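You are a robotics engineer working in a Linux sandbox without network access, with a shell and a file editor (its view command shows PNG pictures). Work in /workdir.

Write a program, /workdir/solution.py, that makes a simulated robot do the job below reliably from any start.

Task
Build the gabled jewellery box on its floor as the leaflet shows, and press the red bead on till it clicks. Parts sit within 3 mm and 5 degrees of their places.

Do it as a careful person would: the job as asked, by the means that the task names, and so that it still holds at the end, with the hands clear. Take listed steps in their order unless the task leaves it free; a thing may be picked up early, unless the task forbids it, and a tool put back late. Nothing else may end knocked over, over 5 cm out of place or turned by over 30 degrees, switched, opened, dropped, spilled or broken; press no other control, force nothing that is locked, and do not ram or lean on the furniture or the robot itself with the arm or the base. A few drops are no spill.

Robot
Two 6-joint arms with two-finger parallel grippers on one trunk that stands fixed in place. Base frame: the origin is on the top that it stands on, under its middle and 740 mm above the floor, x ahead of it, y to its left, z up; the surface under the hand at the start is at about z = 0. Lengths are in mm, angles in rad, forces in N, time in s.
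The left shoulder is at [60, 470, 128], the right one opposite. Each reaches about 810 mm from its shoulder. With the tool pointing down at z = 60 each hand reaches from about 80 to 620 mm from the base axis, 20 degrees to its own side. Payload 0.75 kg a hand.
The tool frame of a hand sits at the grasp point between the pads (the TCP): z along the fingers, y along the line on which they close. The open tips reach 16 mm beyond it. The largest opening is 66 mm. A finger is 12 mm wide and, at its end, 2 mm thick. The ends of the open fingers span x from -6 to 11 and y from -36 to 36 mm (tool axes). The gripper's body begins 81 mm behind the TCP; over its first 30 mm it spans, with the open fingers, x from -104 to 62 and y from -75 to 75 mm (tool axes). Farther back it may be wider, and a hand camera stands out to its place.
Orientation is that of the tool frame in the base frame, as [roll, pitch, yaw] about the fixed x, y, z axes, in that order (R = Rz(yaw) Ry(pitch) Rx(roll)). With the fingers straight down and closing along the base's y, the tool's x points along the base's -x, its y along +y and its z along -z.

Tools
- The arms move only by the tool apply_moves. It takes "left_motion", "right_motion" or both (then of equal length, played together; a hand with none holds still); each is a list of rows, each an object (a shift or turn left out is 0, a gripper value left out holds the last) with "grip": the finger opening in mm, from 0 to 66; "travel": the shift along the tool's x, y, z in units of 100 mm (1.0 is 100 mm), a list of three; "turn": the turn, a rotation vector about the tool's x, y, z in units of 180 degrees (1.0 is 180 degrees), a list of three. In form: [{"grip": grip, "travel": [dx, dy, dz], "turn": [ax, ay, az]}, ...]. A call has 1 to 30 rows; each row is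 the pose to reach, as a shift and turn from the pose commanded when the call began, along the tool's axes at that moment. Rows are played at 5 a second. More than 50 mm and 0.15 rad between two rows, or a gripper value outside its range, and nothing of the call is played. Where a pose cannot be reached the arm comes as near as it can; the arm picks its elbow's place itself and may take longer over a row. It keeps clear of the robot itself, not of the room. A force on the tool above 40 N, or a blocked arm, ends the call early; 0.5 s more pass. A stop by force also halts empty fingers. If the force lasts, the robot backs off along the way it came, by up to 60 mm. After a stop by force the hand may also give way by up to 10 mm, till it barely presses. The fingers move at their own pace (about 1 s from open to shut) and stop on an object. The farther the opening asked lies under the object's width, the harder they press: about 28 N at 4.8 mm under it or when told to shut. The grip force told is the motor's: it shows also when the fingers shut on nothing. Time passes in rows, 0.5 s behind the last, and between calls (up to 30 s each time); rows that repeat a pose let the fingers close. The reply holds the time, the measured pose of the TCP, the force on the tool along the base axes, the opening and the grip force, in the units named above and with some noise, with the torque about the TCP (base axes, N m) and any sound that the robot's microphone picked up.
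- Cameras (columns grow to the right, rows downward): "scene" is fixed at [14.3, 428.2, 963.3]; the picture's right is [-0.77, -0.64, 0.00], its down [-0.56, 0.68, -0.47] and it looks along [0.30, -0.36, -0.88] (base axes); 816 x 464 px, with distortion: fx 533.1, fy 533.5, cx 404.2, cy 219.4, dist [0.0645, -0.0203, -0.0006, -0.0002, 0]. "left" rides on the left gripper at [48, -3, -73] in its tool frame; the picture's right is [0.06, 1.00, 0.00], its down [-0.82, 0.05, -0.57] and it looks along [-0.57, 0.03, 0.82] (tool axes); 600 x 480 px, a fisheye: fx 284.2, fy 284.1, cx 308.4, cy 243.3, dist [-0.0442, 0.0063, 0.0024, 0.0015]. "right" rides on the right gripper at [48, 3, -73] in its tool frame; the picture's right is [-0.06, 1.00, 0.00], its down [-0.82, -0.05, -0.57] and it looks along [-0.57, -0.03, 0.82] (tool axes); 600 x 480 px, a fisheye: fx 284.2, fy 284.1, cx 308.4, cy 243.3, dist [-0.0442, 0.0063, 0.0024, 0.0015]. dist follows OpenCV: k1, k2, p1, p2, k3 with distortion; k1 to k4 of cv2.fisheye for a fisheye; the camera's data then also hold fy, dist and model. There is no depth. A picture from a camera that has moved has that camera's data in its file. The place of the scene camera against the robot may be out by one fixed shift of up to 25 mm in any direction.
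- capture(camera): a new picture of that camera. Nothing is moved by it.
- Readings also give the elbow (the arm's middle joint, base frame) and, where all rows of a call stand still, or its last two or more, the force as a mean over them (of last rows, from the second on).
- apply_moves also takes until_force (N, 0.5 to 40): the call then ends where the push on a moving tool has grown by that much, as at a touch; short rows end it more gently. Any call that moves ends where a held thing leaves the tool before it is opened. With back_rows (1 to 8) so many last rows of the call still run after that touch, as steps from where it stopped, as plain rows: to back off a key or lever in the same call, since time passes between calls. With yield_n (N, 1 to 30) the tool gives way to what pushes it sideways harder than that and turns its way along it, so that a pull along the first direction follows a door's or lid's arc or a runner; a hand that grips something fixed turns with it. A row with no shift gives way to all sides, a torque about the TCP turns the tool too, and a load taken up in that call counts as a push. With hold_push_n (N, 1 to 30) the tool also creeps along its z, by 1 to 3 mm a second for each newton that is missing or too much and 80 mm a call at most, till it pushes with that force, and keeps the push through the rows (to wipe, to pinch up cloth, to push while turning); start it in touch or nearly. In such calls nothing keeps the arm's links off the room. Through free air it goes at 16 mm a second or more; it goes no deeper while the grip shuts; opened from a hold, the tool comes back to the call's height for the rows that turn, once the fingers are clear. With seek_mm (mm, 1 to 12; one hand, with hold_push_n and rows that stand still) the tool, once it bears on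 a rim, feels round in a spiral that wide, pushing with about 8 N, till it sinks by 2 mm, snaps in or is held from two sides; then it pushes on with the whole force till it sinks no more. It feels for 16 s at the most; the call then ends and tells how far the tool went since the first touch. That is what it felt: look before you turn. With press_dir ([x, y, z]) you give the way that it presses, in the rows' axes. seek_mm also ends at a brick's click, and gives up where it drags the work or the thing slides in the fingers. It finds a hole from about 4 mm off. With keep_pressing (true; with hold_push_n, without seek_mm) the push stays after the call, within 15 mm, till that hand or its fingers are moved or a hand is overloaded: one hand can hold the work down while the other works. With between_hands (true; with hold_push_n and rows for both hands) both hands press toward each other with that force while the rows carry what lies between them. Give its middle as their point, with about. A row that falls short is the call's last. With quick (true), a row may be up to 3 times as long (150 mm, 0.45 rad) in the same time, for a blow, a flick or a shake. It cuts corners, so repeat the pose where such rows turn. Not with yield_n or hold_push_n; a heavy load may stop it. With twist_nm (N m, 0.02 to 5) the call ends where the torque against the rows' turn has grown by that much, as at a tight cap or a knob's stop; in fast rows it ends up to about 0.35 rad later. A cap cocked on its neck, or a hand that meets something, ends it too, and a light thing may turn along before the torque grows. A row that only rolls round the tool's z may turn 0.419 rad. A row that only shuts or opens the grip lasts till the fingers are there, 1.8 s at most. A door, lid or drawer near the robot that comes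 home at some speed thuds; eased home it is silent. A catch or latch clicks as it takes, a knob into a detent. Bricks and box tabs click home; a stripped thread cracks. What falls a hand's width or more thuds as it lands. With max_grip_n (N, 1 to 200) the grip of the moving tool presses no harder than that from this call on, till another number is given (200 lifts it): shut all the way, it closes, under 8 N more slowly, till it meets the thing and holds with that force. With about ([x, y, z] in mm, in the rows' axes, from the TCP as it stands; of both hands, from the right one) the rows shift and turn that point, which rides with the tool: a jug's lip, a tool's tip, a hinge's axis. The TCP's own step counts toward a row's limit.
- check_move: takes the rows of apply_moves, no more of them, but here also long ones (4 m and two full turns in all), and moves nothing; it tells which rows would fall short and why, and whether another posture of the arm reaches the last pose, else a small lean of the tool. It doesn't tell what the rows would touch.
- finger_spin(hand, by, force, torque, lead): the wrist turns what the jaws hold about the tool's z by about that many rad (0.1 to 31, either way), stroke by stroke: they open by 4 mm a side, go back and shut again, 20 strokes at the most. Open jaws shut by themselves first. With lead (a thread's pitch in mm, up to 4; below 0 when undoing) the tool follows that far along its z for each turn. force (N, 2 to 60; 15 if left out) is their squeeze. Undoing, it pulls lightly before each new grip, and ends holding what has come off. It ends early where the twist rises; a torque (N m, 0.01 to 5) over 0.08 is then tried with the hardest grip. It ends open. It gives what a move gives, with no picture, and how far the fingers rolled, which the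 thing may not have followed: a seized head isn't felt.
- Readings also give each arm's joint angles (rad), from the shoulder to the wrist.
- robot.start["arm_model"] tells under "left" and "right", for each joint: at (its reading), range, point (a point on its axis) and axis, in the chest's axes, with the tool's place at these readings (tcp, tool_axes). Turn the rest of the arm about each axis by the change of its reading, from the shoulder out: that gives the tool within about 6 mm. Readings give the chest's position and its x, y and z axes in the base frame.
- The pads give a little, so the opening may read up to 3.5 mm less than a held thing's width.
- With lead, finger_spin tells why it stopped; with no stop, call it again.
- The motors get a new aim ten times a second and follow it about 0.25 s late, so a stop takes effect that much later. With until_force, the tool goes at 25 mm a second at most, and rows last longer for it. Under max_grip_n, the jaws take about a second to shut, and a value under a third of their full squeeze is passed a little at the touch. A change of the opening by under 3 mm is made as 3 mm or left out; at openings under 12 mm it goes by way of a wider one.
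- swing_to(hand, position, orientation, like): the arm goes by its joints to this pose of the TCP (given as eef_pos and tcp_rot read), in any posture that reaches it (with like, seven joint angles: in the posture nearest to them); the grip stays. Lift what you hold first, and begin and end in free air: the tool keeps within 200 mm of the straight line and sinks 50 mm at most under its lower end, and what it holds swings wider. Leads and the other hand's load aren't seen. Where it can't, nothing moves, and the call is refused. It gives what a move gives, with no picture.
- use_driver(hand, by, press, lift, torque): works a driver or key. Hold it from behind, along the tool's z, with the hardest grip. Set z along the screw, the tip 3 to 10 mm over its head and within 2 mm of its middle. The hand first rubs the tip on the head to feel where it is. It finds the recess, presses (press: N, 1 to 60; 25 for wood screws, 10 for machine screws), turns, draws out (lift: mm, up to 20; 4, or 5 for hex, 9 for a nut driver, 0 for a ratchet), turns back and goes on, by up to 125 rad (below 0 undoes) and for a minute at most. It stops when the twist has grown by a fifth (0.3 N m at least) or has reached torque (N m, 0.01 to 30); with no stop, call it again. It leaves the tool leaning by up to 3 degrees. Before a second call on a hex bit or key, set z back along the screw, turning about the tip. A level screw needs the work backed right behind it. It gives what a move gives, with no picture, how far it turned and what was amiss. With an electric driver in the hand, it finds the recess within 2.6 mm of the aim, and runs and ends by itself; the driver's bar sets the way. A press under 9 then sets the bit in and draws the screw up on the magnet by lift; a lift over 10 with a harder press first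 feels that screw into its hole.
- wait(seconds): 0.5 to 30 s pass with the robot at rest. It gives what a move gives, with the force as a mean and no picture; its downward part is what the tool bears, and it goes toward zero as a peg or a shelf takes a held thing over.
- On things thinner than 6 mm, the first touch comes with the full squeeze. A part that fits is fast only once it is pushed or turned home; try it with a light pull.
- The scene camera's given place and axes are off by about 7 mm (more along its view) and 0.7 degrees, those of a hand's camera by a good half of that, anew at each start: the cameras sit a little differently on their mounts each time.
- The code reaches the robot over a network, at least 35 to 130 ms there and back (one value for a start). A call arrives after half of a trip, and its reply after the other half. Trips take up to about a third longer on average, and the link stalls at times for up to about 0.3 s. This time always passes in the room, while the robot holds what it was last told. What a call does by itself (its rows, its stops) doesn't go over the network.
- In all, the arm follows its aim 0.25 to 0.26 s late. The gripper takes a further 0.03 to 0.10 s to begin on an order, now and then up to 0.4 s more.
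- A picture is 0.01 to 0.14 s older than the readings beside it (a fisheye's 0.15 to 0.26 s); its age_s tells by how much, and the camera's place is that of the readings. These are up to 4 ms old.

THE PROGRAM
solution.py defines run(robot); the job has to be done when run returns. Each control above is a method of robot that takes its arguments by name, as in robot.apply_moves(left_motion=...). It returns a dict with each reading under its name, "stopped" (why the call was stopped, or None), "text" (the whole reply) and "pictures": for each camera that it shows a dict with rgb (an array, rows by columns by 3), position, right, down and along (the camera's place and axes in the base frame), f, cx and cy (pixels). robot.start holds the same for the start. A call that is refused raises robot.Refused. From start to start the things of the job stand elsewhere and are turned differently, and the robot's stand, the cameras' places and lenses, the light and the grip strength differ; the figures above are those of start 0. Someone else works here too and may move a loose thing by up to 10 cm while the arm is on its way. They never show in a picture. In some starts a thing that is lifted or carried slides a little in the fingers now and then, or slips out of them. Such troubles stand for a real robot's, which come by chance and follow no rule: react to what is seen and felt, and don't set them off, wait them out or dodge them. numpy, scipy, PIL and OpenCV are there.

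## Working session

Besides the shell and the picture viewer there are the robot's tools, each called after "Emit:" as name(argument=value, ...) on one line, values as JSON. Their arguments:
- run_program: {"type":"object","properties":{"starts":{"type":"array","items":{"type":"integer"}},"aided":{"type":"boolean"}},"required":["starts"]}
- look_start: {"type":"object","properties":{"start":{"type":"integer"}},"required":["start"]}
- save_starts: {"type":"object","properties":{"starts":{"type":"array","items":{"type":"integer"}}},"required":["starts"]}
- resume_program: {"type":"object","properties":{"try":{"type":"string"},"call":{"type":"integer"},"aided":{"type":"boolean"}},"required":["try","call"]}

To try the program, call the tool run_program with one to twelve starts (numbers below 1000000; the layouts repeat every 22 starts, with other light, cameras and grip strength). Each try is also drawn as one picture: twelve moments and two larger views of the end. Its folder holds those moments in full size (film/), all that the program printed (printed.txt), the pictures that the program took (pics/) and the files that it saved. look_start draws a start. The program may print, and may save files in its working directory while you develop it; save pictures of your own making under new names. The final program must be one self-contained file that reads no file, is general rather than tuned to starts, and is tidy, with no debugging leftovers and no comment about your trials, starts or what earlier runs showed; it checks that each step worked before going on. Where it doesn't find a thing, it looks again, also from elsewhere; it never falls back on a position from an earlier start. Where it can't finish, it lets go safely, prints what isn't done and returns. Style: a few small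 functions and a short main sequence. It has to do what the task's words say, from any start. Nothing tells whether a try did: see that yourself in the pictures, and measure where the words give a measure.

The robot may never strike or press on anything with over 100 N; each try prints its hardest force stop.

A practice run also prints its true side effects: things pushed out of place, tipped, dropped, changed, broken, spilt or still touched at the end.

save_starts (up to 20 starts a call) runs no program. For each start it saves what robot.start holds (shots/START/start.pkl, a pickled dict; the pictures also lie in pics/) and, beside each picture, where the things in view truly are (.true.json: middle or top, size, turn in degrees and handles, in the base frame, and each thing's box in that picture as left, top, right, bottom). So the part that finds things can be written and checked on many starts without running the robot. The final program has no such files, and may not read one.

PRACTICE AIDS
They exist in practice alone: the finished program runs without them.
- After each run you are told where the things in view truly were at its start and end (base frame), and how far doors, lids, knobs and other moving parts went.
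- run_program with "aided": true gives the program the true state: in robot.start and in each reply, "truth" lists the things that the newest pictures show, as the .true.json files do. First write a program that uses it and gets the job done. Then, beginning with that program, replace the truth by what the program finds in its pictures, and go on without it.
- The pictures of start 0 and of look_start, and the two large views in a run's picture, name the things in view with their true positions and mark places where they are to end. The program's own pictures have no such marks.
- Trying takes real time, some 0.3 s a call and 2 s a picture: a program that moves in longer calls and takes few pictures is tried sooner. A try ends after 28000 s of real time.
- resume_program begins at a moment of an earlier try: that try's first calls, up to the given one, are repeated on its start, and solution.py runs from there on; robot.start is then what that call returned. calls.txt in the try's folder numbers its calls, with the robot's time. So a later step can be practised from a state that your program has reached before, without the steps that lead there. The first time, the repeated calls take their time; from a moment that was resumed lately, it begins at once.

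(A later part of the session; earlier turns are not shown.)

```bash
cd /workdir && cat src/60_work.py | tail -n +301; cat src/90_main.py
```

```text
    def put_down(self, plan):
        arm = plan.arm
        self.park(self.other(arm))
        self.travel(arm, arm.joints(shifted(plan.goal @ arm.grasp, LIFT * Z)))
        with contextlib.suppress(Lost):
            self.measure(arm)
        arm.slide(shifted(plan.goal @ arm.grasp, 12 * Z))
        arm.slide(shifted(plan.goal @ arm.grasp, -1 * Z))
        self.release(arm)

    def put_aside(self, arm):
        """Puts the held part down where there is room, or else on what lies under it."""
        room = self.room(arm)
        plan = direct_plan([holding(room)], resting_places(arm.load, room), purpose='put down')
        if plan:
            return self.put_down(plan)
        points = apply(arm.tool(), self.bulk(arm))
        arm.back_off(min((surface(self.without(arm.load), points) - points[:, 2]).max() + 2, 0) * Z)
        self.release(arm)

    # ------------------------------------------------------------ putting in

    def line_up(self, arm, step, entry, aside):
        """Brings the held part to just over its way in."""
        for k in range(10):
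            goal = shifted(entry() @ pose(p=aside * X), 3.5 * Z - 0.3 * arm.outward())
            if np.abs(step.misses(arm.load, goal)[:, :2]).max() > 3.5:
                goal = shifted(goal, 7 * Z)
            misses = step.misses(arm.load, goal)
            miss, slack = misses.mean(0), step.slack * (1 + k / 8)
            straight = gap_between(arm.load.T, goal)[1] < 1 + k / 8 and np.ptp(misses, axis=0).max() < 2 * slack
            if straight and np.abs(misses[:, :2]).max() < slack and abs(miss[2]) < 2.5:
                return
            share = 0.7 if norm(miss) < 3 else 1
            arm.come_down(arm.aim_along(share * miss) if straight else arm.aim_for(between(arm.load.T, goal, share) @ arm.grasp))
            self.measure(arm, step, HELD_STILL)

    def enter(self, arm, step, entry, aside):
        """Tries once to get the held part started in its place; comes up again if it does not go."""
        self.line_up(arm, step, entry, aside)
        free = arm.aim
        arm.sink((step.misses(arm.load, entry())[:, 2].mean() - 5) * Z)
        for k in range(4):
            self.measure(arm, step)
            misses = step.misses(arm.load, entry())
            if misses[:, 2].min() > 2.2:
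                return True
            if step.stir and k < 3:
                arm.stir(misses.mean(0) * [1, 1, 0] - 0.7 * arm.outward() - 0.5 * Z, step.stir)
            elif k == 0 and misses[:, 2].min() > 0.8:
                arm.sink(-3 * Z)
            else:
                break
        arm.come_down(free)
        self.measure(arm, step)
        return False

    def put_in(self, plan, step):
        arm, part = plan.arm, plan.part

        def entry():
            return shifted(step.offset() @ plan.goal, step.depth * Z)

        self.park(self.other(arm))
        entered = step.has_entered(part)
        if not entered:
            arm.clicked = self.other(arm).clicked = False
            self.travel(arm, arm.joints(shifted(entry(), HOVER * Z) @ arm.grasp))
        self.watch(arm, part, part.T if entered else shifted(entry(), 4 * Z), plan.goal, step.props())
        self.measure(arm, step)
        if not entered:
            arm.come_down(arm.aim_for(shifted(entry(), 14 * Z) @ arm.grasp))
            self.measure(arm, step, HELD_STILL)
        goal = step.place(part)
        for k, aside in enumerate(TRIALS[:4] if step.kind == 'bead' else TRIALS):
            if (entered and k == 0 or self.enter(arm, step, entry, aside)) and self.lower(arm, step, goal):
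                break
        else:
            arm.setbacks += 2 * (step.kind in STEADY)
            raise Trouble(f'the {step.kind} does not go in')
        self.release(arm)
        with contextlib.suppress(Lost):
            self.check(step, part, self.look(arm, self.other(arm)))

    def press(self, plan, step):
        """Bears straight down on the bead, harder and harder, till it clicks or the fingertips slip off."""
        arm = plan.arm
        self.park(self.other(arm))
        self.reach_for(plan)
        self.unsure.add(plan.part)
        for force in (3, 6, 10, 14, 18, 22, 25, 28, 31, 33, 35):
            arm.bear(force)
            if arm.clicked or gap_between(arm.tool(), plan.part.T @ plan.grasp.held)[0] > 7:
                break
        arm.bear(force / 3)
        arm.bear(1)
        arm.back_off(LIFT * Z)
        if arm.clicked:
            self.tick_off(step, plan.part)

    def lower(self, arm, step, goal):
        """Lets a part that has entered down to its seat in stages, and eases it on where it sticks.

        Tells whether it may be let go: a gable whose tab has missed the slot is lifted out instead.
        """
        stuck, stride = 0, 8
        while stuck < 3:
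            miss, free = step.misses(arm.load, goal).mean(0), arm.aim
            if miss[2] > -1.3:
                break
            way = np.r_[0.7 * miss[:2], max(miss[2] - 1.5, -stride)] - 0.6 * arm.outward() * (step.kind == 'gable')
            arm.sink(way)
            with contextlib.suppress(Lost):
                self.measure(arm, step)
            left, stride = step.misses(arm.load, goal).mean(0), 16
            if step.kind.endswith('wall') and gap_between(arm.load.T, goal)[1] > 7:
                raise Trouble(f'the {step.kind} catches on its way down')
            if left[2] - miss[2] < -0.35 * way[2] and left[2] < -1.3:
                stuck, stride = stuck + 1, 6
                if way[2] < -8:
                    arm.play([(free + arm.aim) / 2])
                arm.stir(left * [1, 1, 0], 4)
                with contextlib.suppress(Lost):
                    self.measure(arm, step)
        if step.kind != 'gable' or step.misses(arm.load, goal)[:, 2].min() > -3.5:
            return True
        arm.back_off((step.depth + 5) * Z)
        self.measure(arm, step)
        return False

    def check(self, step, part, views):
        """Takes a step as done if the views show its part seated, and the bead only if it has clicked."""
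        goal = step.place(part)
        part.T = shifted(goal, max(part.T[2, 3] - goal[2, 3] - 3, 0) * Z)
        self.locate(part, views, own_frame(part), (2, 2, 3, 0.03, 0.03, 0.05), step.props())
        if step.kind == 'post':
            part.T = as_grooved(views, part, self.without(part))
        distance, degrees = gap_between(part.T, step.place(part))
        silent = step.kind == 'bead' and not any(arm.clicked for arm in self.arms)
        if silent or max(distance / 2.4, degrees / 4) > 1 + step.misfits / 20:
            step.misfits += 1
            return
        if step.kind in PLAY:
            part.T = goal
            fit(views, self.parts, {part: (goal, np.array(PLAY[step.kind]) * [2, 2, 1, 1, 1, 1])}, (5, 3), self.fixed)
        self.tick_off(step, part)

    def tick_off(self, step, part):
        step.part, step.seat = part, part.T
        self.fixed.append(part)
        self.unsure.discard(part)

    # ------------------------------------------------------------ what to do next

    def plan(self, step, parts):
        """The plainest and easiest plan for one of a step's parts, or for the one that is held."""
        arms = sorted(self.arms, key=lambda arm: arm is not self.holder())
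        planner = plans_from_hand if self.holder() else plans_from_rest
        for plans in zip(*[planner([Room(arm, self.without(part)) for arm in arms], part, step) for part in parts]):
            if any(plans):
                return min(filter(None, plans), key=lambda plan: plan.cost)
        arms[0].setbacks += 2
        raise Lost(parts[0], 'is out of reach')

    def carry_out(self, plan, step):
        if plan.purpose == 'drag':
            return self.drag(plan)
        if plan.purpose == 'press':
            return self.press(plan, step)
        if not plan.arm.load:
            self.take(plan, step)
        if plan.purpose == 'hold':
            self.unsure.add(plan.part)
        elif plan.purpose == 'seat':
            self.put_in(plan, step)
        else:
            self.put_down(plan)

    def make_sure(self, part, step):
        """Has a close look at a part whose pose is in doubt."""
        if self.holder():
            self.examine(self.holder(), step)
        elif step.is_over(part, 6, 5):
            self.check(step, part, self.views_of(part))
            self.unsure.discard(part)
        else:
            self.inspect(part)

    def work_on(self, step):
        """Does the next thing that a step needs. A part that lies within the box comes before its like."""
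        arm = self.holder()
        parts = [arm.load] if arm else [part for part in self.parts if part.kind == step.kind and part not in self.fixed]
        parts = [part for part in parts if (np.abs(part.points()[:, :2]) < (60, 100)).all(1).any()] or parts
        doubtful = [part for part in parts if part in self.unsure]
        if arm and arm.setbacks > 5:
            self.put_aside(arm)
        elif doubtful:
            self.make_sure(doubtful[0], step)
        elif not arm and step.kind in self.missing() and (step.searches < 3 or not parts):
            step.searches += 1
            self.find_missing(self.survey())
        else:
            self.carry_out(self.plan(step, parts), step)

    def recover(self, trouble, step):
        """Notes what a trouble has put in doubt, and gets the hands clear."""
        arm = self.holder()
        if arm:
            arm.grip(0)
            arm.load.T, arm.setbacks = arm.tool() @ inv(arm.grasp), arm.setbacks + 1
            self.unsure.add(arm.load)
            if arm.gap < EMPTY:
                self.dropped(arm, step)
        elif isinstance(trouble, Lost) and trouble.part in self.unsure:
            self.parts.remove(trouble.part)
        elif isinstance(trouble, Lost):
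            self.unsure.add(trouble.part)
        for arm in self.arms:
            inside = arm.load and step.has_entered(arm.load)
            if not inside and self.room(arm).clearance_at(arm.q, self.bulk(arm)) < 15:
                with contextlib.suppress(Trouble):
                    arm.back_off(HOVER * (Z if arm.load else way_out(arm.tool())))

    def dropped(self, arm, step):
        """A part that has left the fingers is looked for in its place if it was over that, else everywhere."""
        part, arm.load = arm.load, None
        if step.is_over(part, 6, 5):
            part.T = step.place(part)
        else:
            self.parts.remove(part)

    def clear_away(self):
        """Lets go of what is still held, and takes both hands away from the box."""
        with contextlib.suppress(Trouble):
            if self.holder():
                self.put_aside(self.holder())
        for arm in self.arms * 2:
            with contextlib.suppress(Trouble):
                self.park(arm)


# ---------------------------------------------------------------- the job

EFFORTS = 45


def build(shop, steps):
    """Works on the first step that is not done, till all are or one has had all its efforts."""
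    while undone := [step for step in steps if step.part not in shop.fixed]:
        step = undone[0]
        step.efforts += 1
        if step.efforts > EFFORTS:
            raise Trouble(f'the {step.kind} could not be put in')
        try:
            shop.work_on(step)
        except Trouble as trouble:
            print(f'{step.kind}: {trouble}')
            shop.recover(trouble, step)


def run(robot):
    shop, steps = Workshop(robot), instructions()
    try:
        shop.find_missing(shop.calibrate())
        build(shop, steps)
    except Trouble as trouble:
        print(f'Giving up: {trouble}')
    shop.clear_away()
    undone = [step.kind for step in steps if step.part not in shop.fixed]
    print(f'Not done: {", ".join(undone)}.' if undone else 'The box is built and its bead is pressed on.')
```

```bash
cd /workdir && cat src/30_vision.py
```

```text
# ---------------------------------------------------------------- pictures

def features(rgb):
    """Two hues and a damped brightness, on a log scale."""
    r, g, b = np.moveaxis(np.log(np.asarray(rgb, np.float32) + 10), -1, 0)
    return np.stack([r - b, 2 * g - r - b, 0.1 * (r + g + b)], -1)


def picture_pose(picture):
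    axes = np.array([picture['right'], picture['down'], picture['along']]).T
    return pose(Rotation.from_matrix(axes).as_matrix(), picture['position'])


class View:
    """A fisheye picture, the camera's pose with its spread (mm, rad), and the hands that are in the way."""

    def __init__(self, picture, T, spread, hands):
        self.rgb = picture['rgb'].astype(np.float32)
        self.focus = np.array([picture['f'], picture['fy']])
        self.centre = np.array([picture['cx'], picture['cy']])
        self.lens = np.r_[picture['dist'][::-1], 1]
        self.T, self.expected, self.spread, self.hands = T, T, np.repeat(spread, 3), hands
        self.size = np.array(self.rgb.shape[1::-1])

    def project(self, points):
        """Pixels of points in the camera's frame."""
        r = norm(points[..., :2], axis=-1, keepdims=True) + 1e-9
        angle = np.arctan2(r, points[..., 2:])
        return self.centre + self.focus * points[..., :2] / r * angle * np.polyval(self.lens, np.minimum(angle ** 2, 2))

    def rays(self, pixels):
        """Directions in the world of the rays through pixels."""
        flat = (pixels - self.centre) / self.focus
        angle = r = norm(flat, axis=-1, keepdims=True) + 1e-9
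        for _ in range(5):
            angle = r / np.polyval(self.lens, angle ** 2)
        return np.concatenate([flat / r * np.sin(angle), np.cos(angle)], -1) @ self.T[:3, :3].T

    def pixels(self, points):
        return self.project((points - self.T[:3, 3]) @ self.T[:3, :3])

    def colours(self, pixels):
        return cv2.remap(self.rgb, pixels.astype(np.float32), None, cv2.INTER_LINEAR)

    def shows(self, pixels):
        inside = ((pixels > 5) & (pixels < self.size - 6)).all(-1)
        return inside & (norm(pixels - self.size / 2, axis=-1) < 288)

    def trace(self, parts, pixels):
        return trace(parts + self.hands, self.T[:3, 3], self.rays(pixels))


def trace(parts, origin, rays):
    """Distance, material and normal of what rays meet; the table if no part."""
    distance = origin[2] / np.maximum(-rays[:, 2], 0.02)
    kind, normal = np.zeros(len(rays), int), np.tile(Z, (len(rays), 1))
    for part in parts:
        R = part.T[:3, :3]
        reach, face = part.shape.cast((origin - part.T[:3, 3]) @ R, rays @ R)
        hit = reach < distance
        distance[hit], kind[hit] = reach[hit], part.shape.kinds[face[hit]]
        normal[hit] = part.shape.planes[face[hit], :3] @ R.T
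    return distance, kind, normal


def surface(parts, spots):
    """Height of what lies uppermost at some spots."""
    rays = unit(spots * [1, 1, 0] - 1e5 * Z)
    return 1e5 + trace(parts, 1e5 * Z, rays)[0] * rays[:, 2]


# ---------------------------------------------------------------- fitting edges

def outline_points(view, part, spacing):
    """Points along a part's silhouette and creases, in its frame, with their edges' directions."""
    shape, eye = part.shape, (inv(part.T) @ view.T)[:3, 3]
    front = shape.planes[:, :3] @ eye + shape.planes[:, 3] > 0
    one, other = shape.edges[:, 2], shape.edges[:, 3]
    sharp = (shape.planes[one, :3] * shape.planes[other, :3]).sum(1) < 0.8
    edges = shape.edges[(front[one] ^ front[other]) | (front[one] & front[other] & sharp)]
    a, b = shape.corners[edges[:, 0]], shape.corners[edges[:, 1]]
    angle = norm(unit(a - eye) - unit(b - eye), axis=1)
    counts = np.clip(np.round(angle * view.focus[0] / spacing), 1, 60).astype(int)
    edge = np.repeat(np.arange(len(edges)), counts)
    share = (np.arange(len(edge)) - (np.cumsum(counts) - counts)[edge] + 0.5) / counts[edge]
    return a[edge] + share[:, None] * (b - a)[edge], unit(b - a)[edge]


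def expected_edges(view, parts, used, free):
    """Where the model foretells a visible step in colour, and the colours on its two sides."""
    found = [outline_points(view, part, 3 if part in free else 6) for part in used]
    owner = np.repeat(np.arange(len(used)), [len(points) for points, _ in found])
    local = np.vstack([points for points, _ in found])
    world = np.vstack([apply(part.T, points) for part, (points, _) in zip(used, found)])
    along = np.vstack([ways @ part.T[:3, :3].T for part, (_, ways) in zip(used, found)])
    pixel = view.pixels(world)
    seen = view.shows(pixel) & (norm(world - view.T[:3, 3], axis=1) > 35)
    owner, local, world, along, pixel = owner[seen], local[seen], world[seen], along[seen], pixel[seen]
    across = unit(view.pixels(world + 0.05 * along) - pixel)[:, ::-1] * [-1, 1]
    distance, kind, normal = view.trace(parts, np.vstack([pixel + k * across for k in (-0.05, 0.05, -2, 2)]))
    colour = features(shade(kind, normal)).reshape(4, -1, 3)
    good = np.abs(distance.reshape(4, -1)[:2].min(0) - norm(world - view.T[:3, 3], axis=1)) < 1
    good &= norm(colour[1] - colour[0], axis=1) > 0.12
    good &= (np.abs(colour[:2] - colour[2:]).sum(2) < 0.07).all(0)
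    good &= kind.reshape(4, -1).max(0) < np.where(owner < len(used) - len(free), KIND['paper'], KIND['ignored'])
    edges = dict(owner=owner, local=local, pixel=pixel, across=across, before=colour[0], after=colour[1])
    return {name: values[good] for name, values in edges.items()}


def find_edges(view, edges, reach):
    """Searches across each foretold edge for its step in colour; adds the pixel found and a weight."""
    half, across = 6, edges['across']
    offsets = np.arange(-reach - 3, reach + 3.01, 0.5)
    profile = 0
    for k in (-2, 0, 2):
        where = (edges['pixel'] + k * across[:, ::-1] * [1, -1])[:, None] + offsets[:, None] * across[:, None]
        profile = profile + view.colours(where) / 3
    total = np.concatenate([0 * profile[:, :1], np.cumsum(profile, 1)], 1)
    c = np.arange(half, len(offsets) - half)
    before = (total[:, c - 1] - total[:, c - half]) / (half - 1)
    after = (total[:, c + half + 1] - total[:, c + 2]) / (half - 1)
    seen_before, seen_after = features(before), features(after)
    step = (edges['after'] - edges['before'])[:, None]
    strength = ((seen_after - seen_before) * step).sum(2) / (step * step).sum(2)
    miss = (seen_before - edges['before'][:, None]) ** 2 + (seen_after - edges['after'][:, None]) ** 2
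    score = np.clip(strength, 0, 1.5) * np.exp(-miss @ [4, 4, 2] - 0.3 * (offsets[c] / reach) ** 2)
    rows, best = np.arange(len(score)), score.argmax(1)
    slope = ((profile[:, 2:] - profile[:, :-2]) * (after - before)[rows, best][:, None]).sum(2)
    place = offsets[c][best]
    for _ in range(3):
        weight = np.maximum(slope, 0) ** 2 * np.exp(-0.3 * (offsets[1:-1] - place[:, None]) ** 2) + 1e-9
        place = weight @ offsets[1:-1] / weight.sum(1)
    edges['found'] = edges['pixel'] + place[:, None] * across
    edges['weight'] = np.clip((score[rows, best] - 0.1) / 0.3, 0, 1)


def edge_errors(view, edges, used, frames):
    """Pixel errors of the edges, and their slopes against the camera's pose and each free part's."""
    poses = np.array([part.T for part in used])[edges['owner']]
    world = np.einsum('nij,nj->ni', poses[:, :3, :3], edges['local']) + poses[:, :3, 3]
    seen = apply(inv(view.T), world)
    pixel = view.project(seen)
    pull = np.stack([((view.project(seen + 0.01 * e) - pixel) * edges['across']).sum(1) * 100 for e in (X, Y, Z)], 1)
    slopes = [-np.c_[pull, np.cross(seen, pull)]]
    for part, frame in frames.items():
        own = pull @ view.T[:3, :3].T @ frame[:3, :3] * (edges['owner'] == used.index(part))[:, None]
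        slopes.append(np.c_[own, np.cross(apply(inv(frame), world), own)])
    return ((pixel - edges['found']) * edges['across']).sum(1), np.hstack(slopes)


def fit(views, parts, free=None, reaches=(8, 5, 3), trusted=None):
    """Fits the cameras' poses, and those of the free parts, to the edges in the views.

    free maps a part to a frame and its spread along and about that frame's axes. Gives, for each free part,
    the share of its edges that were found where the fit puts them.
    """
    free = free or {}
    used = [part for part in (trusted or parts) if part not in free] + list(free)
    starts = {part: inv(frame) @ part.T for part, (frame, _) in free.items()}
    prior = np.concatenate([view.spread for view in views] + [spread for _, spread in free.values()]) ** -2.
    x = np.zeros((len(views) + len(free), 6))
    x[:len(views)] = [untwist(inv(view.expected) @ view.T) for view in views]
    frames = {part: frame for part, (frame, _) in free.items()}
    for reach in reaches:
        for view in views:
            view.edges = expected_edges(view, parts, used, free)
            if len(view.edges['owner']):
                find_edges(view, view.edges, reach)
        for k in range(6):
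            normal, pull = np.diag(prior), prior * x.ravel()
            for i, view in enumerate(views):
                view.information, view.edges['good'] = np.zeros((6, 6)), np.zeros(0, bool)
                if len(view.edges['owner']):
                    error, slopes = edge_errors(view, view.edges, used, frames)
                    weight = 0.5 * view.edges['weight'] / (1 + (error / max(0.8, reach / 2 * 0.75 ** k)) ** 2) ** 2
                    own = np.r_[6 * i:6 * i + 6, 6 * len(views):x.size]
                    normal[np.ix_(own, own)] += (slopes.T * weight) @ slopes
                    pull[own] += slopes.T @ (weight * error)
                    still = weight * (view.edges['owner'] < len(used) - len(free))
                    view.information = (slopes[:, :6].T * still) @ slopes[:, :6]
                    view.edges['good'] = (np.abs(error) < 1.2) & (view.edges['weight'] > 0.25)
            x -= np.linalg.solve(normal, pull).reshape(-1, 6)
            for view, row in zip(views, x):
                view.T = view.expected @ twist(row)
            for part, row in zip(free, x[len(views):]):
                frames[part] = free[part][0] @ twist(row)
                part.T = frames[part] @ starts[part]
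    for view in views:
        view.match = view.edges['good'].sum() / (len(view.edges['good']) + 20)
    owner, good = (np.concatenate([view.edges[name] for view in views]) for name in ('owner', 'good'))
    return [good[owner == used.index(part)].sum() / ((owner == used.index(part)).sum() + 5) for part in free]


def locate_camera(view, parts, tries):
    """Fits a camera whose pose is known only roughly, from ever farther guesses till the edges agree."""
    guess, best = view.T, (0, view.T)
    for k in range(tries):
        x = RANDOM.standard_normal(6) * [25, 15, 5, 0.03, 0.03, 0.03] * min(k, 1 + k / 15)
        view.T = pose(spin(x[3:]) @ guess[:3, :3], guess[:3, 3] + x[:3])
        fit([view], parts, reaches=(30, 20, 12, 8, 5))
        best = max(best, (view.match, view.T), key=lambda tried: tried[0])
        if view.match > 0.62:
            break
    view.T = best[1]
    fit([view], parts, reaches=(5, 3))


# ---------------------------------------------------------------- searching by colour

def likeness(seen, expected):
    miss = (seen - expected) / np.float32([0.24, 0.16, 0.17])
    return np.log(np.exp(-0.5 * (miss * miss).sum(-1)) + 0.03)


class Evidence:
    """How much better a supposed surface explains the views' pixels than the known parts do."""

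    STEP = 2

    def __init__(self, views, parts):
        self.views, self.parts, self.maps = views, list(parts), []
        for view in views:
            small = cv2.resize(view.rgb, None, fx=1 / self.STEP, fy=1 / self.STEP, interpolation=cv2.INTER_AREA)
            pixels = (np.indices(small.shape[:2]).reshape(2, -1)[::-1].T + 0.5) * self.STEP - 0.5
            distance, kind, normal = view.trace(parts, pixels)
            seen = features(small).reshape(-1, 3)
            known = np.where(kind >= KIND['paper'], np.nan, likeness(seen, features(shade(kind, normal))))
            self.maps.append((seen, view.rays(pixels), distance, known))

    def covered(self, part):
        """For each view: its maps, the pixels that a part would cover, and the part's distance and likeness there."""
        for view, (seen, rays, distance, known) in zip(self.views, self.maps):
            reach, kind, normal = trace([part], view.T[:3, 3], rays)
            hit = reach < distance
            yield distance, known, hit, reach[hit], likeness(seen[hit], features(shade(kind[hit], normal[hit])))

    def gain(self, part):
        return sum(np.nansum(fitting - known[hit]) for _, known, hit, _, fitting in self.covered(part))

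    def add(self, part):
        self.parts.append(part)
        for distance, known, hit, reach, fitting in self.covered(part):
            distance[hit], known[hit] = reach, fitting

    def sightings(self, points):
        """For each view: the colours at some points, how well the known parts explain them, and whether they are in sight."""
        for view, (seen, _, distance, known) in zip(self.views, self.maps):
            pixel, back = view.pixels(points), view.T[:3, 3] - points
            cell = np.clip(pixel + 0.5, 0, view.size - 1).astype(int) // self.STEP @ [1, view.size[0] // self.STEP]
            shown = view.shows(pixel) & (norm(back, axis=-1) < distance[cell] + 6) & np.isfinite(known[cell])
            yield seen[cell], np.nan_to_num(known[cell]), shown, back

    def weigh(self, points, kinds, normals):
        """The gain for each of some surface points, summed over the views by how large they would show it."""
        total, expected = 0, features(shade(kinds, normals))
        for seen, known, shown, back in self.sightings(points):
            reach = norm(back, axis=-1)
            size = shown * np.maximum((back * normals).sum(-1), 0) / reach * np.minimum(250 / reach, 1)
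            total = total + (likeness(seen, expected) - known) * size
        return total

    def haze(self, points, material):
        """The gain for each of some points if it lay within a material, whichever way that faces."""
        total, count, shades = np.zeros(len(points)), 2, features(shade(material, np.outer((0, 0.4, 1), Z)))
        for seen, known, shown, _ in self.sightings(points):
            total[shown] += np.max([likeness(seen[shown], each) for each in shades], 0) - known[shown]
            count = count + shown
        return total / count

    def score(self, shape, poses, count):
        some = shape.spread[:count]
        faces = shape.faces[some]
        normals = shape.planes[faces, :3] @ np.swapaxes(poses[:, :3, :3], 1, 2)
        return self.weigh(apply(poses, shape.points[some]), shape.kinds[faces], normals).mean(1)

    def climb(self, shape, frame, T, spread, rounds=8, tries=100):
        """The best pose near T by a random search that narrows; the spread is along and about a frame's axes."""
        best, spread, own = np.zeros(6), np.array(spread, float), inv(frame) @ T
        for _ in range(rounds):
            x = best + spread * RANDOM.standard_normal((tries, 6))
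            x[0] = best
            top = x[np.argsort(-self.score(shape, frame @ twist(x) @ own, 200))[:tries // 10]]
            best, spread = top[0], 0.5 * spread + 0.5 * top.std(0)
        return frame @ twist(best) @ own

    def likeliest(self, shape, poses, count):
        """The best few of some poses of a shape, each unlike the others."""
        scores, middles, found = self.score(shape, poses, 40), poses @ inv(shape.centred), []
        for _ in range(count):
            found.append(poses[scores.argmax()])
            away, turned = gap_between(middles[scores.argmax()], middles)
            scores[(away < 20) & (turned < 50)] = -np.inf
        return found

    def lying(self, kind, region):
        """The likeliest poses of a part that lies steadily on a level top."""
        shape, spots = SHAPES[kind], grid(region * [1, 1, 0], 3 if np.ptp(region[:, 0]) < 100 else 6).reshape(-1, 3)
        height = surface(self.parts, spots)
        spots = (spots + np.outer(height, Z))[(height < 30) | (kind == 'bead')]
        spots, found = best_spread(spots, self.haze(spots + 7 * Z, shape.material)), []
        for attitude, count in zip(attitudes(kind) if len(spots) else [], (3, 2, 2, 2)):
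            turns = pose(turn(Z, np.arange(0, 360, 15)) @ attitude) @ shape.centred
            poses = pose(p=spots - apply(turns[0], shape.corners)[:, 2].min() * Z)[:, None] @ turns
            found += self.likeliest(shape, poses.reshape(-1, 4, 4), count)
        return found

    def leaning(self, shape, region):
        """The likeliest poses of a shape that is turned in any way."""
        cell, radius = 6, norm(shape.high - shape.low) / 2 + 6
        cells = grid(region + np.outer(SIGNS, [radius] * 3), cell)
        points, haze = cells.reshape(-1, 3), np.full(cells.shape[:3], -3.)
        space = ((cells > TABLE[0] - [50, 50, 0]) & (cells < TABLE[1] + 50)).all(-1)
        haze[space] = self.haze(cells[space], shape.material)
        within = ((region[0] <= points) & (points <= region[1])).all(1)
        middles = best_spread(points[within], gaussian_filter(np.maximum(haze, 0), radius / 60).ravel()[within])
        turns = pose(Rotation.random(2000, RANDOM).as_matrix()) @ shape.centred
        strides = np.array(haze.strides) // haze.itemsize
        offsets = (apply(turns, RANDOM.choice(shape.points, 40)) / cell).round().astype(int) @ strides
        scores = np.array([haze.take(offsets + k).mean(1) for k in ((middles - points[0]) / cell).round().astype(int) @ strides])
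        i, k = np.unravel_index(np.argsort(-scores, None)[:3000], scores.shape)
        return self.likeliest(shape, pose(p=middles[i]) @ turns[k], 5)


TABLE = np.array([(-340, -410, 0), (240, 480, 190)])
NEARBY = np.outer(SIGNS, (18, 18, 18))


def grid(region, spacing):
    return np.stack(np.meshgrid(*[np.arange(a, b + 1, spacing) for a, b in region.T], indexing='ij'), -1).astype(float)


def best_spread(points, gains, count=260):
    """Those of some points that have the best gains, and an even choice of all that have a good gain."""
    points, good, spacing = points[np.argsort(-gains)], (gains > 0.5).sum(), 6
    while len(thinned(points[:good], spacing)) > count:
        spacing *= 1.1
    return np.vstack([points[:30], thinned(points[:good], spacing)])


def leaflet_pose(evidence):
    """The leaflet stands behind the board, where the views show the red picture that is printed on it."""
    picture = grid(np.array([(0, -196, 27), (0, -108, 80)]), 6).reshape(-1, 3) @ turn(Y, 29.4).T
    places = grid(np.array([(146, -90, 0), (176, 90, 0)]), 3).reshape(-1, 3)
    gains = evidence.haze((places[:, None] + picture).reshape(-1, 3), KIND['red']).reshape(len(places), -1).mean(1)
    return pose(p=places[(gains - np.abs(places[:, 1]) / 1000).argmax()])


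def own_frame(part):
    return pose(p=part.middle())


def sight_frame(view, part):
    """A frame in a part's middle whose z runs along the line of sight, where one view tells little."""
    return pose(Rotation.align_vectors([part.middle() - view.T[:3, 3]], [Z])[0].as_matrix(), part.middle())


def best_views(views, part, parts, count=5):
    """The views that show most of a part."""
    points = part.points()[::len(part.shape.points) // 60]

    def worth(view):
        pixel, reach = view.pixels(points), norm(points - view.T[:3, 3], axis=1)
        return ((view.shows(pixel) & (view.trace(parts, pixel)[0] > reach - 8)) / reach).sum()
    return sorted(views, key=worth)[-count:]


def plausibility(part, parts):
    """1 for a part that stands upright on something; less if it is overturned, 0 if it is buried or floats."""
    points = part.points()
    buried, gap = (ground(points) - points[:, 2]).max(), (points[:, 2] - surface(parts, points)).min()
    return np.clip((5 - buried) / 2.5, 0, 1) * np.clip((8 - gap) / 4, 0, 1) * (1 if part.T[2, 2] > 0.9 else 0.97)


def likeliest_twin(part, worth):
    """A part, or one that is turned so as to look nearly the same, whichever is worth most."""
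    return max([part] + [new_part(part.kind, part.T @ T) for T in TWINS.get(part.kind, ())], key=worth)


def search(kind, evidence, region):
    """Looks for a loose part of this kind; gives the best find and its share of matching edges."""
    shape = SHAPES[kind]
    spread = np.array((5, 5, 1, 0.002, 0.002, 0.3) if kind == 'bead' else (6, 6, 4, 0.12, 0.12, 0.12))

    def refined(T):
        part = new_part(kind, T)
        quality, = fit(best_views(evidence.views, part, evidence.parts), evidence.parts + [part],
                       {part: (own_frame(part), spread)}, (8, 5, 3))
        return evidence.gain(part) * plausibility(part, evidence.parts), quality, part

    def best_near(poses, *finds):
        finds += tuple(refined(evidence.climb(shape, own_frame(new_part(kind, T)), T, 1.3 * spread)) for T in poses)
        return max(finds, key=lambda find: find[0] * min(find[1], 0.7))

    find = best_near(evidence.lying(kind, region), (0, 0, new_part(kind, pose(p=region.mean(0)))))
    if find[1] < 0.7 and kind != 'bead':
        find = best_near(evidence.leaning(shape, region), find)
    gain, quality, part = best_near([find[2].T] * 2, find)
    twin = likeliest_twin(part, lambda twin: evidence.gain(twin) * plausibility(twin, evidence.parts))
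    if twin is not part:
        gain, quality, part = refined(twin.T)
    return part, quality if gain > 0 else 0


# ---------------------------------------------------------------- where a post's grooves are

POST_FACE = grid(np.array([(-8, -6, 6), (-8, 6, 70)]), 1)[0, :, ::2]


def groove_sign(view, T, others):
    """Above 0 if the -x face of a post in pose T is darker along its middle, below 0 if not; 0 if it is out of sight."""
    points = apply(T, POST_FACE)
    back, pixels = view.T[:3, 3] - points, view.pixels(points)
    free = view.trace(others, pixels.reshape(-1, 2))[0].reshape(points.shape[:2]) > norm(back, axis=-1) - 2
    shown = (free & view.shows(pixels) & (unit(back) @ T[:3, 0] < -0.35)).all(0)
    if shown.sum() < 6:
        return 0
    light = np.log(view.colours(pixels).sum(-1) + 20)[:, shown]
    return min(np.median(light[[0, 1, -2, -1]].mean(0) - light[4:9].mean(0)) - 0.18, 0.4)


def as_grooved(views, post, others):
    """A post's pose, turned about its length so that its grooves lie where the views show them."""
    signs = np.array([sum(groove_sign(view, T, others) for view in views) for T in post.T @ QUARTERS])
    return post.T @ QUARTERS[(signs + np.roll(signs, 1) + [0.15, 0, 0, 0]).argmax()]


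# ---------------------------------------------------------------- how the bead lies

SPOKES = lathe((1, 0), sides=72)[:, :2]
BEAD_TURNS = [np.eye(3), turn(Y, 180), *(turn(Z, azimuth) @ turn(Y, tilt) for tilt in (90, 138) for azimuth in range(0, 360, 10))]


def off_centre(radii):
    """The shift that best explains the radii along the spokes, and what it and a common radius leave of them."""
    terms, weight = np.c_[SPOKES, np.ones(len(SPOKES))], np.ones(len(SPOKES))
    for _ in range(6):
        x = np.linalg.lstsq(terms * weight[:, None], radii * weight, rcond=None)[0]
        weight = 1 / np.hypot(0.3, radii - terms @ x)
    return x[:2], radii - terms @ x


def bead_outline(view, middle):
    """The bead's centre in a view, and the radii along the spokes at which its redness ends."""
    centre, steps = view.pixels(middle), np.arange(6, 12.5, 0.1) * view.focus[0] / norm(view.T[:3, 3] - middle)
    radii = np.zeros(len(SPOKES))
    for _ in range(4):
        centre = centre + off_centre(radii)[0]
        redness = gaussian_filter(view.colours(centre + SPOKES[:, None] * steps[:, None]) @ (X - Y), (0, 2))
        fall = np.minimum(np.gradient(redness, axis=1), 0) ** 2
        weight = fall * np.exp(-0.2 * (steps - steps[fall.argmax(1), None]) ** 2) + 1e-9
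        radii = weight @ steps / weight.sum(1)
    return centre, radii


def bead_match(view, centre, radii, bead):
    """Grows as an outline has a bead's shape, and as the bore, if it faces the view, looks darker than its rim."""
    middle = view.pixels(bead.middle())
    sides = ConvexHull(view.pixels(apply(bead.T, bead.shape.corners)) - middle).equations
    shift, rest = off_centre(radii - 1 / (SPOKES @ sides[:, :2].T / -sides[:, 2]).max(1))
    rings = view.pixels(apply(bead.T, lathe((1, 0), (4.6, 0), sides=8))) - middle + centre + shift
    bore, rim = view.colours(rings.reshape(2, 8, 2))[..., 0] + 5
    facing = bead.T[:3, 2] @ unit(bead.T[:3, 3] - view.T[:3, 3]) > 0.35
    return np.exp(-8 * rest ** 2).mean() + 0.4 * facing * np.clip(np.log(np.sort(rim)[1] / bore.mean()), -0.6, 0.6)


def bead_as_it_lies(views, middle):
    """Upright or overturned, the bead looks nearly alike; close views tell which way it lies."""
    outlines = [(view, *bead_outline(view, middle)) for view in views]
    beads = [new_part('bead', pose(R, middle) @ SHAPES['bead'].centred) for R in BEAD_TURNS]
    return max(beads, key=lambda bead: np.mean([bead_match(*each, bead) for each in outlines]) + 0.06 * (bead is beads[0]))
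```

```bash
cd /workdir && cat src/10_geom.py src/20_kit.py
```

```text
"""Builds the gabled jewellery box and presses its bead on.

The world frame is that of the kit: its origin lies on the table under the middle of the box's floor.
Each arm calibrates itself against the kit, and each part is measured in the fingers by both hand
cameras before it is put in. Lengths are in mm, angles in rad unless they are named degrees.
"""
import contextlib
import functools
import itertools

import cv2
import numpy as np
from numpy.linalg import inv, norm
from scipy.ndimage import gaussian_filter
from scipy.optimize import least_squares
from scipy.sparse.csgraph import dijkstra
from scipy.spatial import ConvexHull, cKDTree
from scipy.spatial.transform import Rotation

X, Y, Z = np.eye(3)
SIGNS = (-1, 1)
RANDOM = np.random.default_rng(0)


# ---------------------------------------------------------------- poses

def pose(R=np.eye(3), p=(0., 0., 0.)):
    R, p = np.asarray(R), np.asarray(p)
    T = np.zeros(np.broadcast_shapes(R.shape[:-2], p.shape[:-1]) + (4, 4))
    T[..., :3, :3], T[..., :3, 3], T[..., 3, 3] = R, p, 1
    return T


def shifted(T, d):
    return pose(p=d) @ T


def spin(vector):
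    vector = np.array(vector, float)
    return Rotation.from_rotvec(vector.reshape(-1, 3)).as_matrix().reshape(vector.shape + (3,))


def turn(axis, degrees):
    angle, cross = np.radians(degrees)[..., None, None], np.cross(np.eye(3), axis)
    return np.eye(3) + np.sin(angle) * cross + (1 - np.cos(angle)) * (cross @ cross)


def twist(x):
    """The pose for a shift and a rotation vector."""
    x = np.asarray(x, float)
    return pose(spin(x[..., 3:]), x[..., :3])


def untwist(T):
    vector = Rotation.from_matrix(T[..., :3, :3].reshape(-1, 3, 3)).as_rotvec()
    return np.concatenate([T[..., :3, 3], vector.reshape(T.shape[:-2] + (3,))], -1)


def apply(T, points):
    return points @ np.swapaxes(T[..., :3, :3], -1, -2) + T[..., None, :3, 3]


def unit(v):
    return v / (norm(v, axis=-1, keepdims=True) + 1e-12)


def thinned(points, spacing):
    return points[np.unique((points / spacing).round(), axis=0, return_index=True)[1]]


def farthest_first(points, count):
    """Indices of some points, each as far as can be from those before it."""
    order, gaps = [], np.full(len(points), np.inf)
    for _ in range(count):
        order.append(gaps.argmax())
        gaps = np.minimum(gaps, norm(points - points[order[-1]], axis=1))
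    return order


def gap_between(A, B):
    """Distance and angle in degrees between two poses."""
    x = untwist(inv(A) @ B)
    return norm(x[..., :3], axis=-1), np.degrees(norm(x[..., 3:], axis=-1))


def between(A, B, shares):
    """Poses along the straight way from A to B."""
    x = np.multiply.outer(shares, untwist(inv(A) @ B))
    return A @ twist(x)


def pointing(azimuth, tilt):
    """A tool's axes, tilted from straight down toward an azimuth, with its camera underneath (degrees)."""
    return turn(Z, azimuth) @ turn(Y, -np.asarray(tilt)) @ np.diag([-1., 1., -1.])


# ---------------------------------------------------------------- shapes

MATERIALS = {'table': [(170, 172, 170), (170, 172, 170)], 'blue': [(84, 100, 114), (50, 42, 34)],
             'brown': [(138, 90, 60), (48, 25, 14)], 'pale': [(215, 188, 145), (118, 86, 52)],
             'red': [(165, 66, 56), (88, 30, 27)], 'dark': [(28, 22, 19), (10, 7, 6)],
             'felt': [(52, 13, 12), (40, 10, 9)], 'pine': [(170, 142, 112), (76, 62, 46)],
             'band': [(195, 135, 100), (108, 56, 31)], 'ivory': [(238, 228, 198), (170, 148, 110)],
             'ruby': [(135, 36, 33), (105, 27, 25)],
             'paper': [(170, 172, 170), (170, 172, 170)], 'ignored': [(35, 35, 33), (35, 35, 33)],
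             'glare': [(190, 70, 65), (70, 16, 15)]}
KIND = {name: i for i, name in enumerate(MATERIALS)}
TOP_COLOURS, SIDE_COLOURS = np.swapaxes(np.array(list(MATERIALS.values()), float), 0, 1)


def shade(kind, normal):
    """The colour that a material shows on a face with this normal."""
    up = np.clip(normal[..., 2:], 0, 1)
    return up * TOP_COLOURS[kind] + (1 - up) * SIDE_COLOURS[kind]


def block(*spans):
    """Corners of a block; a single number stands for a span from minus to plus that much."""
    return np.array(list(itertools.product(*[(-a, a) if np.isscalar(a) else a for a in spans])), float)


def lathe(*rings, sides=16):
    a = np.arange(sides) * 2 * np.pi / sides
    return np.vstack([np.c_[r * np.cos(a), r * np.sin(a), np.full(sides, z)] for r, z in rings])


def join(*corners):
    return np.vstack(corners)


class Shape:
    """A union of convex solids, each given as (material, corners)."""

    def __init__(self, solids, spacing=2.5):
        self.corners = np.vstack([corners for _, corners in solids])
        self.low, self.high = self.corners.min(0), self.corners.max(0)
        planes, kinds, edges, self.first, done = [], [], [], [], 0
        for material, corners in solids:
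            faces = ConvexHull(corners).equations
            faces = faces[np.unique(faces.round(4) + 0., axis=0, return_index=True)[1]]
            on = np.abs(corners @ faces[:, :3].T + faces[:, 3]) < 1e-3
            for i, j in itertools.combinations(range(len(corners)), 2):
                shared = np.flatnonzero(on[i] & on[j])
                if len(shared) == 2:
                    edges.append((done + i, done + j, *(len(planes) + shared)))
            self.first.append(len(planes))
            done += len(corners)
            kinds += [KIND[material]] * len(faces)
            planes += list(faces)
        self.planes, self.kinds, self.edges = np.array(planes), np.array(kinds), np.array(edges)
        self.solid = np.searchsorted(self.first, np.arange(len(planes)), 'right') - 1
        self.points, self.faces = self.skin(solids, spacing)
        self.spread = farthest_first(self.points, 200)
        self.centred, self.material = pose(p=-(self.low + self.high) / 2), np.bincount(self.kinds[self.faces]).argmax()

    def skin(self, solids, spacing):
        """Points spread evenly over the outer surface, and the faces that they lie on."""
        points, faces = [], []
        for f, plane in enumerate(self.planes):
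            corners = solids[self.solid[f]][1]
            rim = corners[np.abs(corners @ plane[:3] + plane[3]) < 1e-3]
            centre = rim.mean(0)
            axes = np.linalg.svd(rim - centre)[2][:2]
            flat = (rim - centre) @ axes.T
            steps = [np.linspace(a + 0.2, b - 0.2, int((b - a) / spacing) + 2) for a, b in zip(flat.min(0), flat.max(0))]
            grid = np.stack(np.meshgrid(*steps), -1).reshape(-1, 2) @ axes + centre
            own = self.planes[self.solid == self.solid[f]]
            grid = grid[(grid @ own[:, :3].T + own[:, 3]).max(1) < 0.01]
            grid = grid[self.depth(grid + 0.05 * plane[:3]) < 0]
            points.append(grid)
            faces += [f] * len(grid)
        return np.vstack(points), np.array(faces)

    def depth(self, points):
        """How deep points lie inside; negative outside."""
        heights = self.planes[:, :3] @ points.T + self.planes[:, 3:]
        return -np.maximum.reduceat(heights, self.first).min(0)

    def cast(self, origin, rays):
        """Distance and face at which rays from one point first meet the shape."""
        distance, face = np.full(len(rays), np.inf), np.zeros(len(rays), int)
        with np.errstate(divide='ignore', invalid='ignore'):
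            a, b = (self.low - origin) / rays, (self.high - origin) / rays
            near = np.flatnonzero(np.maximum(np.minimum(a, b).max(1), 0) < np.maximum(a, b).min(1))
            if len(near):
                slope = self.planes[:, :3] @ rays[near].T
                t = -(self.planes[:, :3] @ origin + self.planes[:, 3])[:, None] / slope
                entries = np.where(slope < 0, t, -np.inf)
                enter = np.maximum.reduceat(entries, self.first)
                leave = np.minimum.reduceat(np.where(slope >= 0, t, np.inf), self.first)
                enter = np.where((enter < leave) & (enter > 0), enter, np.inf)
                distance[near] = enter.min(0)
                face[near] = np.where(self.solid[:, None] == enter.argmin(0), entries, -np.inf).argmax(0)
        return distance, face


class Part:
    def __init__(self, kind, shape, T):
        self.kind, self.shape, self.T = kind, shape, T

    def points(self):
        return apply(self.T, self.shape.points)

    def middle(self):
        return (self.T @ inv(self.shape.centred))[:3, 3]


# ---------------------------------------------------------------- the kit

BOARD_TOP, FLOOR_TOP, FRAME_FOOT = 12., 28., 104.
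BOARD_X, BOARD_Y = (-165, 135), (-420, 420)
CORNERS = [(i * 41., j * 80.) for j in SIGNS for i in (1, -1)]
HOLDERS = {'post': [(x, 382) for x in (-79, -21, 37, 95)],
           'long wall': [(-75, -205), (-133, -205)],
           'short wall': [(-75, -352), (-133, -352)],
           'gable': [(-5, -352), (70, -352)]}


def board_solids():
    solids = [('blue', block(BOARD_X, BOARD_Y, (0, BOARD_TOP))), ('brown', block(56, 95, (12, FLOOR_TOP)))]
    solids += [('dark', block(5, 5, (27, 28.02)) + [x, y, 0]) for x, y in CORNERS]
    for s in SIGNS:
        solids += [('pine', block((s * 56.5, s * 65.5), 66.5, (12, 20))),
                   ('pine', block(39.4, (s * 95.5, s * 104.5), (12, 20)))]
    sizes = {'post': (11, 11), 'long wall': (8.8, 60), 'short wall': (8.8, 28.4), 'gable': (8.8, 21.4)}
    for kind, places in HOLDERS.items():
        solids += [('pine', block(*sizes[kind], (12, 23)) + [x, y, 0]) for x, y in places]
    return solids


def post_solids():
    """The origin lies under the shoulder; the grooves face -x and +y."""
    z = (0, 76)
    body = [block((-4, 8), (-8, 4), z), block((-8, -4), (-8, -3.25), z), block((3.25, 8), (4, 8), z),
            block((-8, -3.25), (3.25, 8), z)]
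    return [('brown', corners) for corners in body] + [
        ('dark', block((-4.02, -3), 3.25, (0.1, 75.9))), ('dark', block(3.25, (3, 4.02), (0.1, 75.9))),
        ('pale', lathe((3, 76), (3, 82), (2, 83))),
        ('pale', join(block(4.4, 4.4, (-10, 0)), block(3.4, 3.4, (-11,))))]


def frame_solids():
    solids = [('brown', block(57, 95, (0, 8))), ('pale', block(8, 59, (8, 24)))]
    solids += [('dark', block(4, 4, (7, 8.02)) + [x, y, 0]) for x, y in CORNERS]
    for s in SIGNS:
        solids += [('brown', block((s * 57, s * 51.7), 95, (8, 14.6))),
                   ('dark', block(16, (s * 59, s * 65), (7, 8.02))),
                   ('pale', block(12, (s * 65, s * 71), (8, 17)))]
        solids += [('brown', block((s * 51.7, s * 42), (e * 89, e * 95), (8, 14.6))) for e in SIGNS]
    return solids


def wall_solids(half):
    return [('pale', block(2.5, half, (0, 75)))] + [('band', block(2.52, half - 0.1, z)) for z in ((0.1, 5.5), (69.7, 74.9))]


def gable_solids():
    """The origin lies under the shoulder."""
    def plate(half, eave):
        return np.array([(s * half, y, z) for s in SIGNS for y, z in
                         [(43.5, 0), (43.5, eave), (3, 40.5 + eave), (-3, 40.5 + eave), (-43.5, eave), (-43.5, 0)]])
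    return [('band', plate(2.5, 4.2)), ('pale', plate(2.52, 0.2)),
            ('pale', lathe((2.45, 44), (2.45, 57.3), (1.8, 58.3))), ('pale', block(2.5, 15, (-6.7, 0)))]


def panel_solids():
    """The eave, and the dormer's window, lie toward -x."""
    dormer = np.array([(x, y, z) for y in (-11, 11) for x, z in [(-17, 5), (22.7, 5), (2.9, 25)]])
    window = np.array([(x + d, y, x + 22.3) for x in (-12, -2) for y in (-6, 6) for d in (0, 1)])
    return [('red', block(31, 88, (0, 5))), ('pale', dormer), ('dark', window)]


def insert_solids():
    solids = [('felt', block(36, 70, (0.1, 3))), ('brown', block(3.5, 66.7, (3, 52)))]
    for s in SIGNS:
        solids += [('pale', block((s * 37, s * 33.2), 70.5, (0, 26))),
                   ('pale', block(33.2, (s * 70.5, s * 66.7), (0, 26)))]
    return solids


def beam_solids():
    return [('brown', block(8.5, 88, (0, 10.6))), ('ivory', lathe((2.5, 10.6), (2.5, 20), (1.8, 21)))] + [
        ('dark', block(3, 3, (-0.02, 10.62)) + [0, s * 62, 0]) for s in SIGNS]


def bead_solids():
    """The glossy top shows glare rather than its colour."""
    return [('ruby', lathe((6, 0), (8, 2.4), (8, 12), (4.9, 15.4), sides=24)), ('glare', lathe((4.9, 15.4), (4.4, 16)))]


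SHAPES = {'board': Shape(board_solids(), 4), 'post': Shape(post_solids()), 'frame': Shape(frame_solids()),
          'long wall': Shape(wall_solids(75)), 'short wall': Shape(wall_solids(36)),
          'gable': Shape(gable_solids()), 'panel': Shape(panel_solids()), 'insert': Shape(insert_solids()),
          'beam': Shape(beam_solids()), 'bead': Shape(bead_solids(), 1.5),
          'leaflet': Shape([('paper', join(block((0, 150), 212, (0,)), block((150,), 212, (268,))))], 9)}
UNDERSIDES = {'post': [X, -X, Y, -Y], 'long wall': [X], 'short wall': [X], 'gable': [X], 'insert': [-Z, X, Y],
              'frame': [-Z, Z], 'panel': [-Z, (0.58, 0, 0.81), (-0.51, 0, 0.86)], 'beam': [-Z, X, Z], 'bead': [-Z, X]}
QUARTERS = pose(turn(Z, np.arange(0, 360, 90)))
TWINS = {'panel': QUARTERS[2:3], 'beam': [pose(turn(Y, 180), 10.6 * Z)],
         'short wall': [pose(turn(X, 90), (0, 37.5, 37.5))],
         'post': [*QUARTERS[1:], *pose(turn(X, 180), 76 * Z) @ QUARTERS]}
STEADY = ('insert', 'frame', 'panel', 'beam', 'bead')
PLATES = ('long wall', 'short wall', 'gable')


def attitudes(kind):
    """Turns that leave a part lying steadily on a level top."""
    return [Rotation.align_vectors([-Z], [down])[0].as_matrix() for down in UNDERSIDES[kind]]


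def at(x, y, z, degrees=0):
    return pose(turn(Z, degrees), (x, y, z))


def new_part(kind, T):
    return Part(kind, SHAPES[kind], T)


def ground(points):
    """Height of the table, the board or the floor under points."""
    x, y = points[..., 0], points[..., 1]
    on_board = (BOARD_X[0] < x) & (x < BOARD_X[1]) & (BOARD_Y[0] < y) & (y < BOARD_Y[1])
    return np.where((abs(x) < 56) & (abs(y) < 95), FLOOR_TOP, BOARD_TOP * on_board)


def standing_parts():
    """The board, the leaflet, and the parts that stand in the board's holders."""
    heights = {'post': 24, 'long wall': 12, 'short wall': 12, 'gable': 18.7}
    held = [new_part(kind, at(x, y, heights[kind])) for kind, places in HOLDERS.items() for x, y in places]
    return [new_part('board', pose()), new_part('leaflet', at(155, 0, 0))] + held


# ---------------------------------------------------------------- the gripper

FINGER = Shape([('ignored', join(block((-3.5, 8), (0, 3), (16,)), block((-23, 33), (2.5, 28), (-58,)))),
                ('ignored', block((-24, 33), (2.5, 36), (-85, -58)))], 4)
PALM = Shape([('ignored', block((-30, 32), 72, (-120, -81))), ('ignored', block((-104, -30), 26, (-135, -81))),
              ('ignored', block((32, 62), 11, (-100, -76))), ('ignored', block(32, 32, (-230, -120)))], 8)


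def hand_parts(tool, gap):
    return [Part('robot', FINGER, tool @ pose(np.diag([1., s, 1.]), (0, s * gap / 2, 0))) for s in SIGNS] + [
        Part('robot', PALM, tool)]


# ---------------------------------------------------------------- the leaflet

SEATS = {'post': [(0, 0, 78)], 'frame': [(0, -62, 8), (0, 62, 8)], 'gable': [(0, 0, 58)], 'beam': [(0, 0, 21)]}
PLAY = {'post': (0.4, 0.4, 0.2, 0.003, 0.003, 0.03), 'frame': (1, 1, 0.3, 0.004, 0.004, 0.012),
        'gable': (0.8, 0.8, 0.3, 0.005, 0.02, 0.015), 'beam': (1.5, 1.5, 1, 0.01, 0.04, 0.02)}
FITS = {'post': (4, -11, 1, 6), 'long wall': (75, 0, 0.6, 0), 'short wall': (36, 0, 0.6, 0), 'insert': (70, 0, 0.9, 0),
        'frame': (80, 0, 0.9, 5), 'gable': (15, -6.7, 0.8, 6), 'panel': (88, 0, 1, 0), 'beam': (62, 0, 0.7, 5),
        'bead': (3, 0, 0.8, 5)}


class Step:
    """One part's place. It enters from depth above it, between or onto the parts of the supporting steps."""

    def __init__(self, kind, T, depth, supports=(), turns=(0, 180)):
        self.kind, self.depth, self.supports, self.part, self.seat = kind, depth, supports, None, None
        self.goals = np.array([T @ at(0, 0, 0, degrees) for degrees in turns])
        if kind.endswith('wall'):
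            self.goals = np.vstack([self.goals, self.goals @ pose(turn(X, 180), 75 * Z)])
        half, level, self.slack, self.stir = FITS[kind]
        self.foot = apply(T, np.array([(0, s * half, level) for s in SIGNS]))
        self.efforts = self.searches = self.misfits = 0

    def props(self):
        """The supporting parts, each with its pose at rest and the spread of that pose."""
        return {step.part: (step.seat, PLAY[step.kind]) for step in self.supports}

    def misses(self, part, T):
        """The ways from the two ends of a part's foot to where they lie in pose T."""
        foot = apply(inv(self.nearest_goal(T)), self.foot)
        return apply(T, foot) - apply(part.T, foot)

    def offset(self):
        """The level shift and turn by which the supports' seats lie off their places."""
        if not self.supports:
            return pose()
        seats = [(np.array(SEATS[step.kind], float), step) for step in self.supports]
        wanted = np.vstack([apply(step.nearest_goal(step.part.T), points) for points, step in seats]) @ [1, 1j, 0]
        found = np.vstack([apply(step.part.T, points) for points, step in seats]) @ [1, 1j, 0]
        angle = np.angle(np.vdot(wanted - wanted.mean(), found - found.mean()))
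        shift = found.mean() - wanted.mean() * np.exp(1j * angle)
        return at(shift.real, shift.imag, 0, np.degrees(angle))

    def nearest_goal(self, T):
        return self.goals[gap_between(T, self.goals)[1].argmin()]

    def goals_for(self, part):
        return self.nearest_goal(part.T)[None] if self.has_entered(part) else self.goals

    def place(self, part):
        """Where a part belongs on the supports as they stand."""
        return self.offset() @ self.nearest_goal(part.T)

    def is_over(self, part, aside, above):
        """Whether a part is no farther than this from its way in, and no higher than this over the entry."""
        misses = self.misses(part, self.place(part))
        upright = gap_between(part.T, self.place(part))[1] < 20
        return upright and norm(misses[:, :2], axis=1).max() < aside and -misses[:, 2].min() < self.depth + above

    def has_entered(self, part):
        return self.is_over(part, 4, -2.2)


def instructions():
    posts = [Step('post', at(x, y, FLOOR_TOP, degrees), 11, turns=[0])
             for (x, y), degrees in zip(CORNERS, (0, -90, 90, 180))]
    walls = [Step('long wall', at(x, 0, FLOOR_TOP), 76, posts[k::2]) for k, x in enumerate((41, -41))]
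    walls += [Step('short wall', at(0, y, FLOOR_TOP, 90), 76, posts[k:k + 2]) for k, y in ((2, 80), (0, -80))]
    insert = Step('insert', at(0, 0, FLOOR_TOP), 83, posts)
    frame = Step('frame', at(0, 0, FRAME_FOOT), 8, posts)
    gables = [Step('gable', at(0, y, FRAME_FOOT + 8, 90), 17, [frame]) for y in (62, -62)]
    slope = pose(turn(Y, -45), (-25.3, 0, FRAME_FOOT + 29.9))
    panels = [Step('panel', at(0, 0, 0, degrees) @ slope, 8, [frame], [0]) for degrees in (180, 0)]
    beam = Step('beam', at(0, 0, FRAME_FOOT + 55.9), 9.5, gables)
    bead = Step('bead', at(0, 0, FRAME_FOOT + 67.9), 9, [beam], range(0, 360, 30))
    return posts + walls + [insert, frame] + gables + panels + [beam, bead]
```

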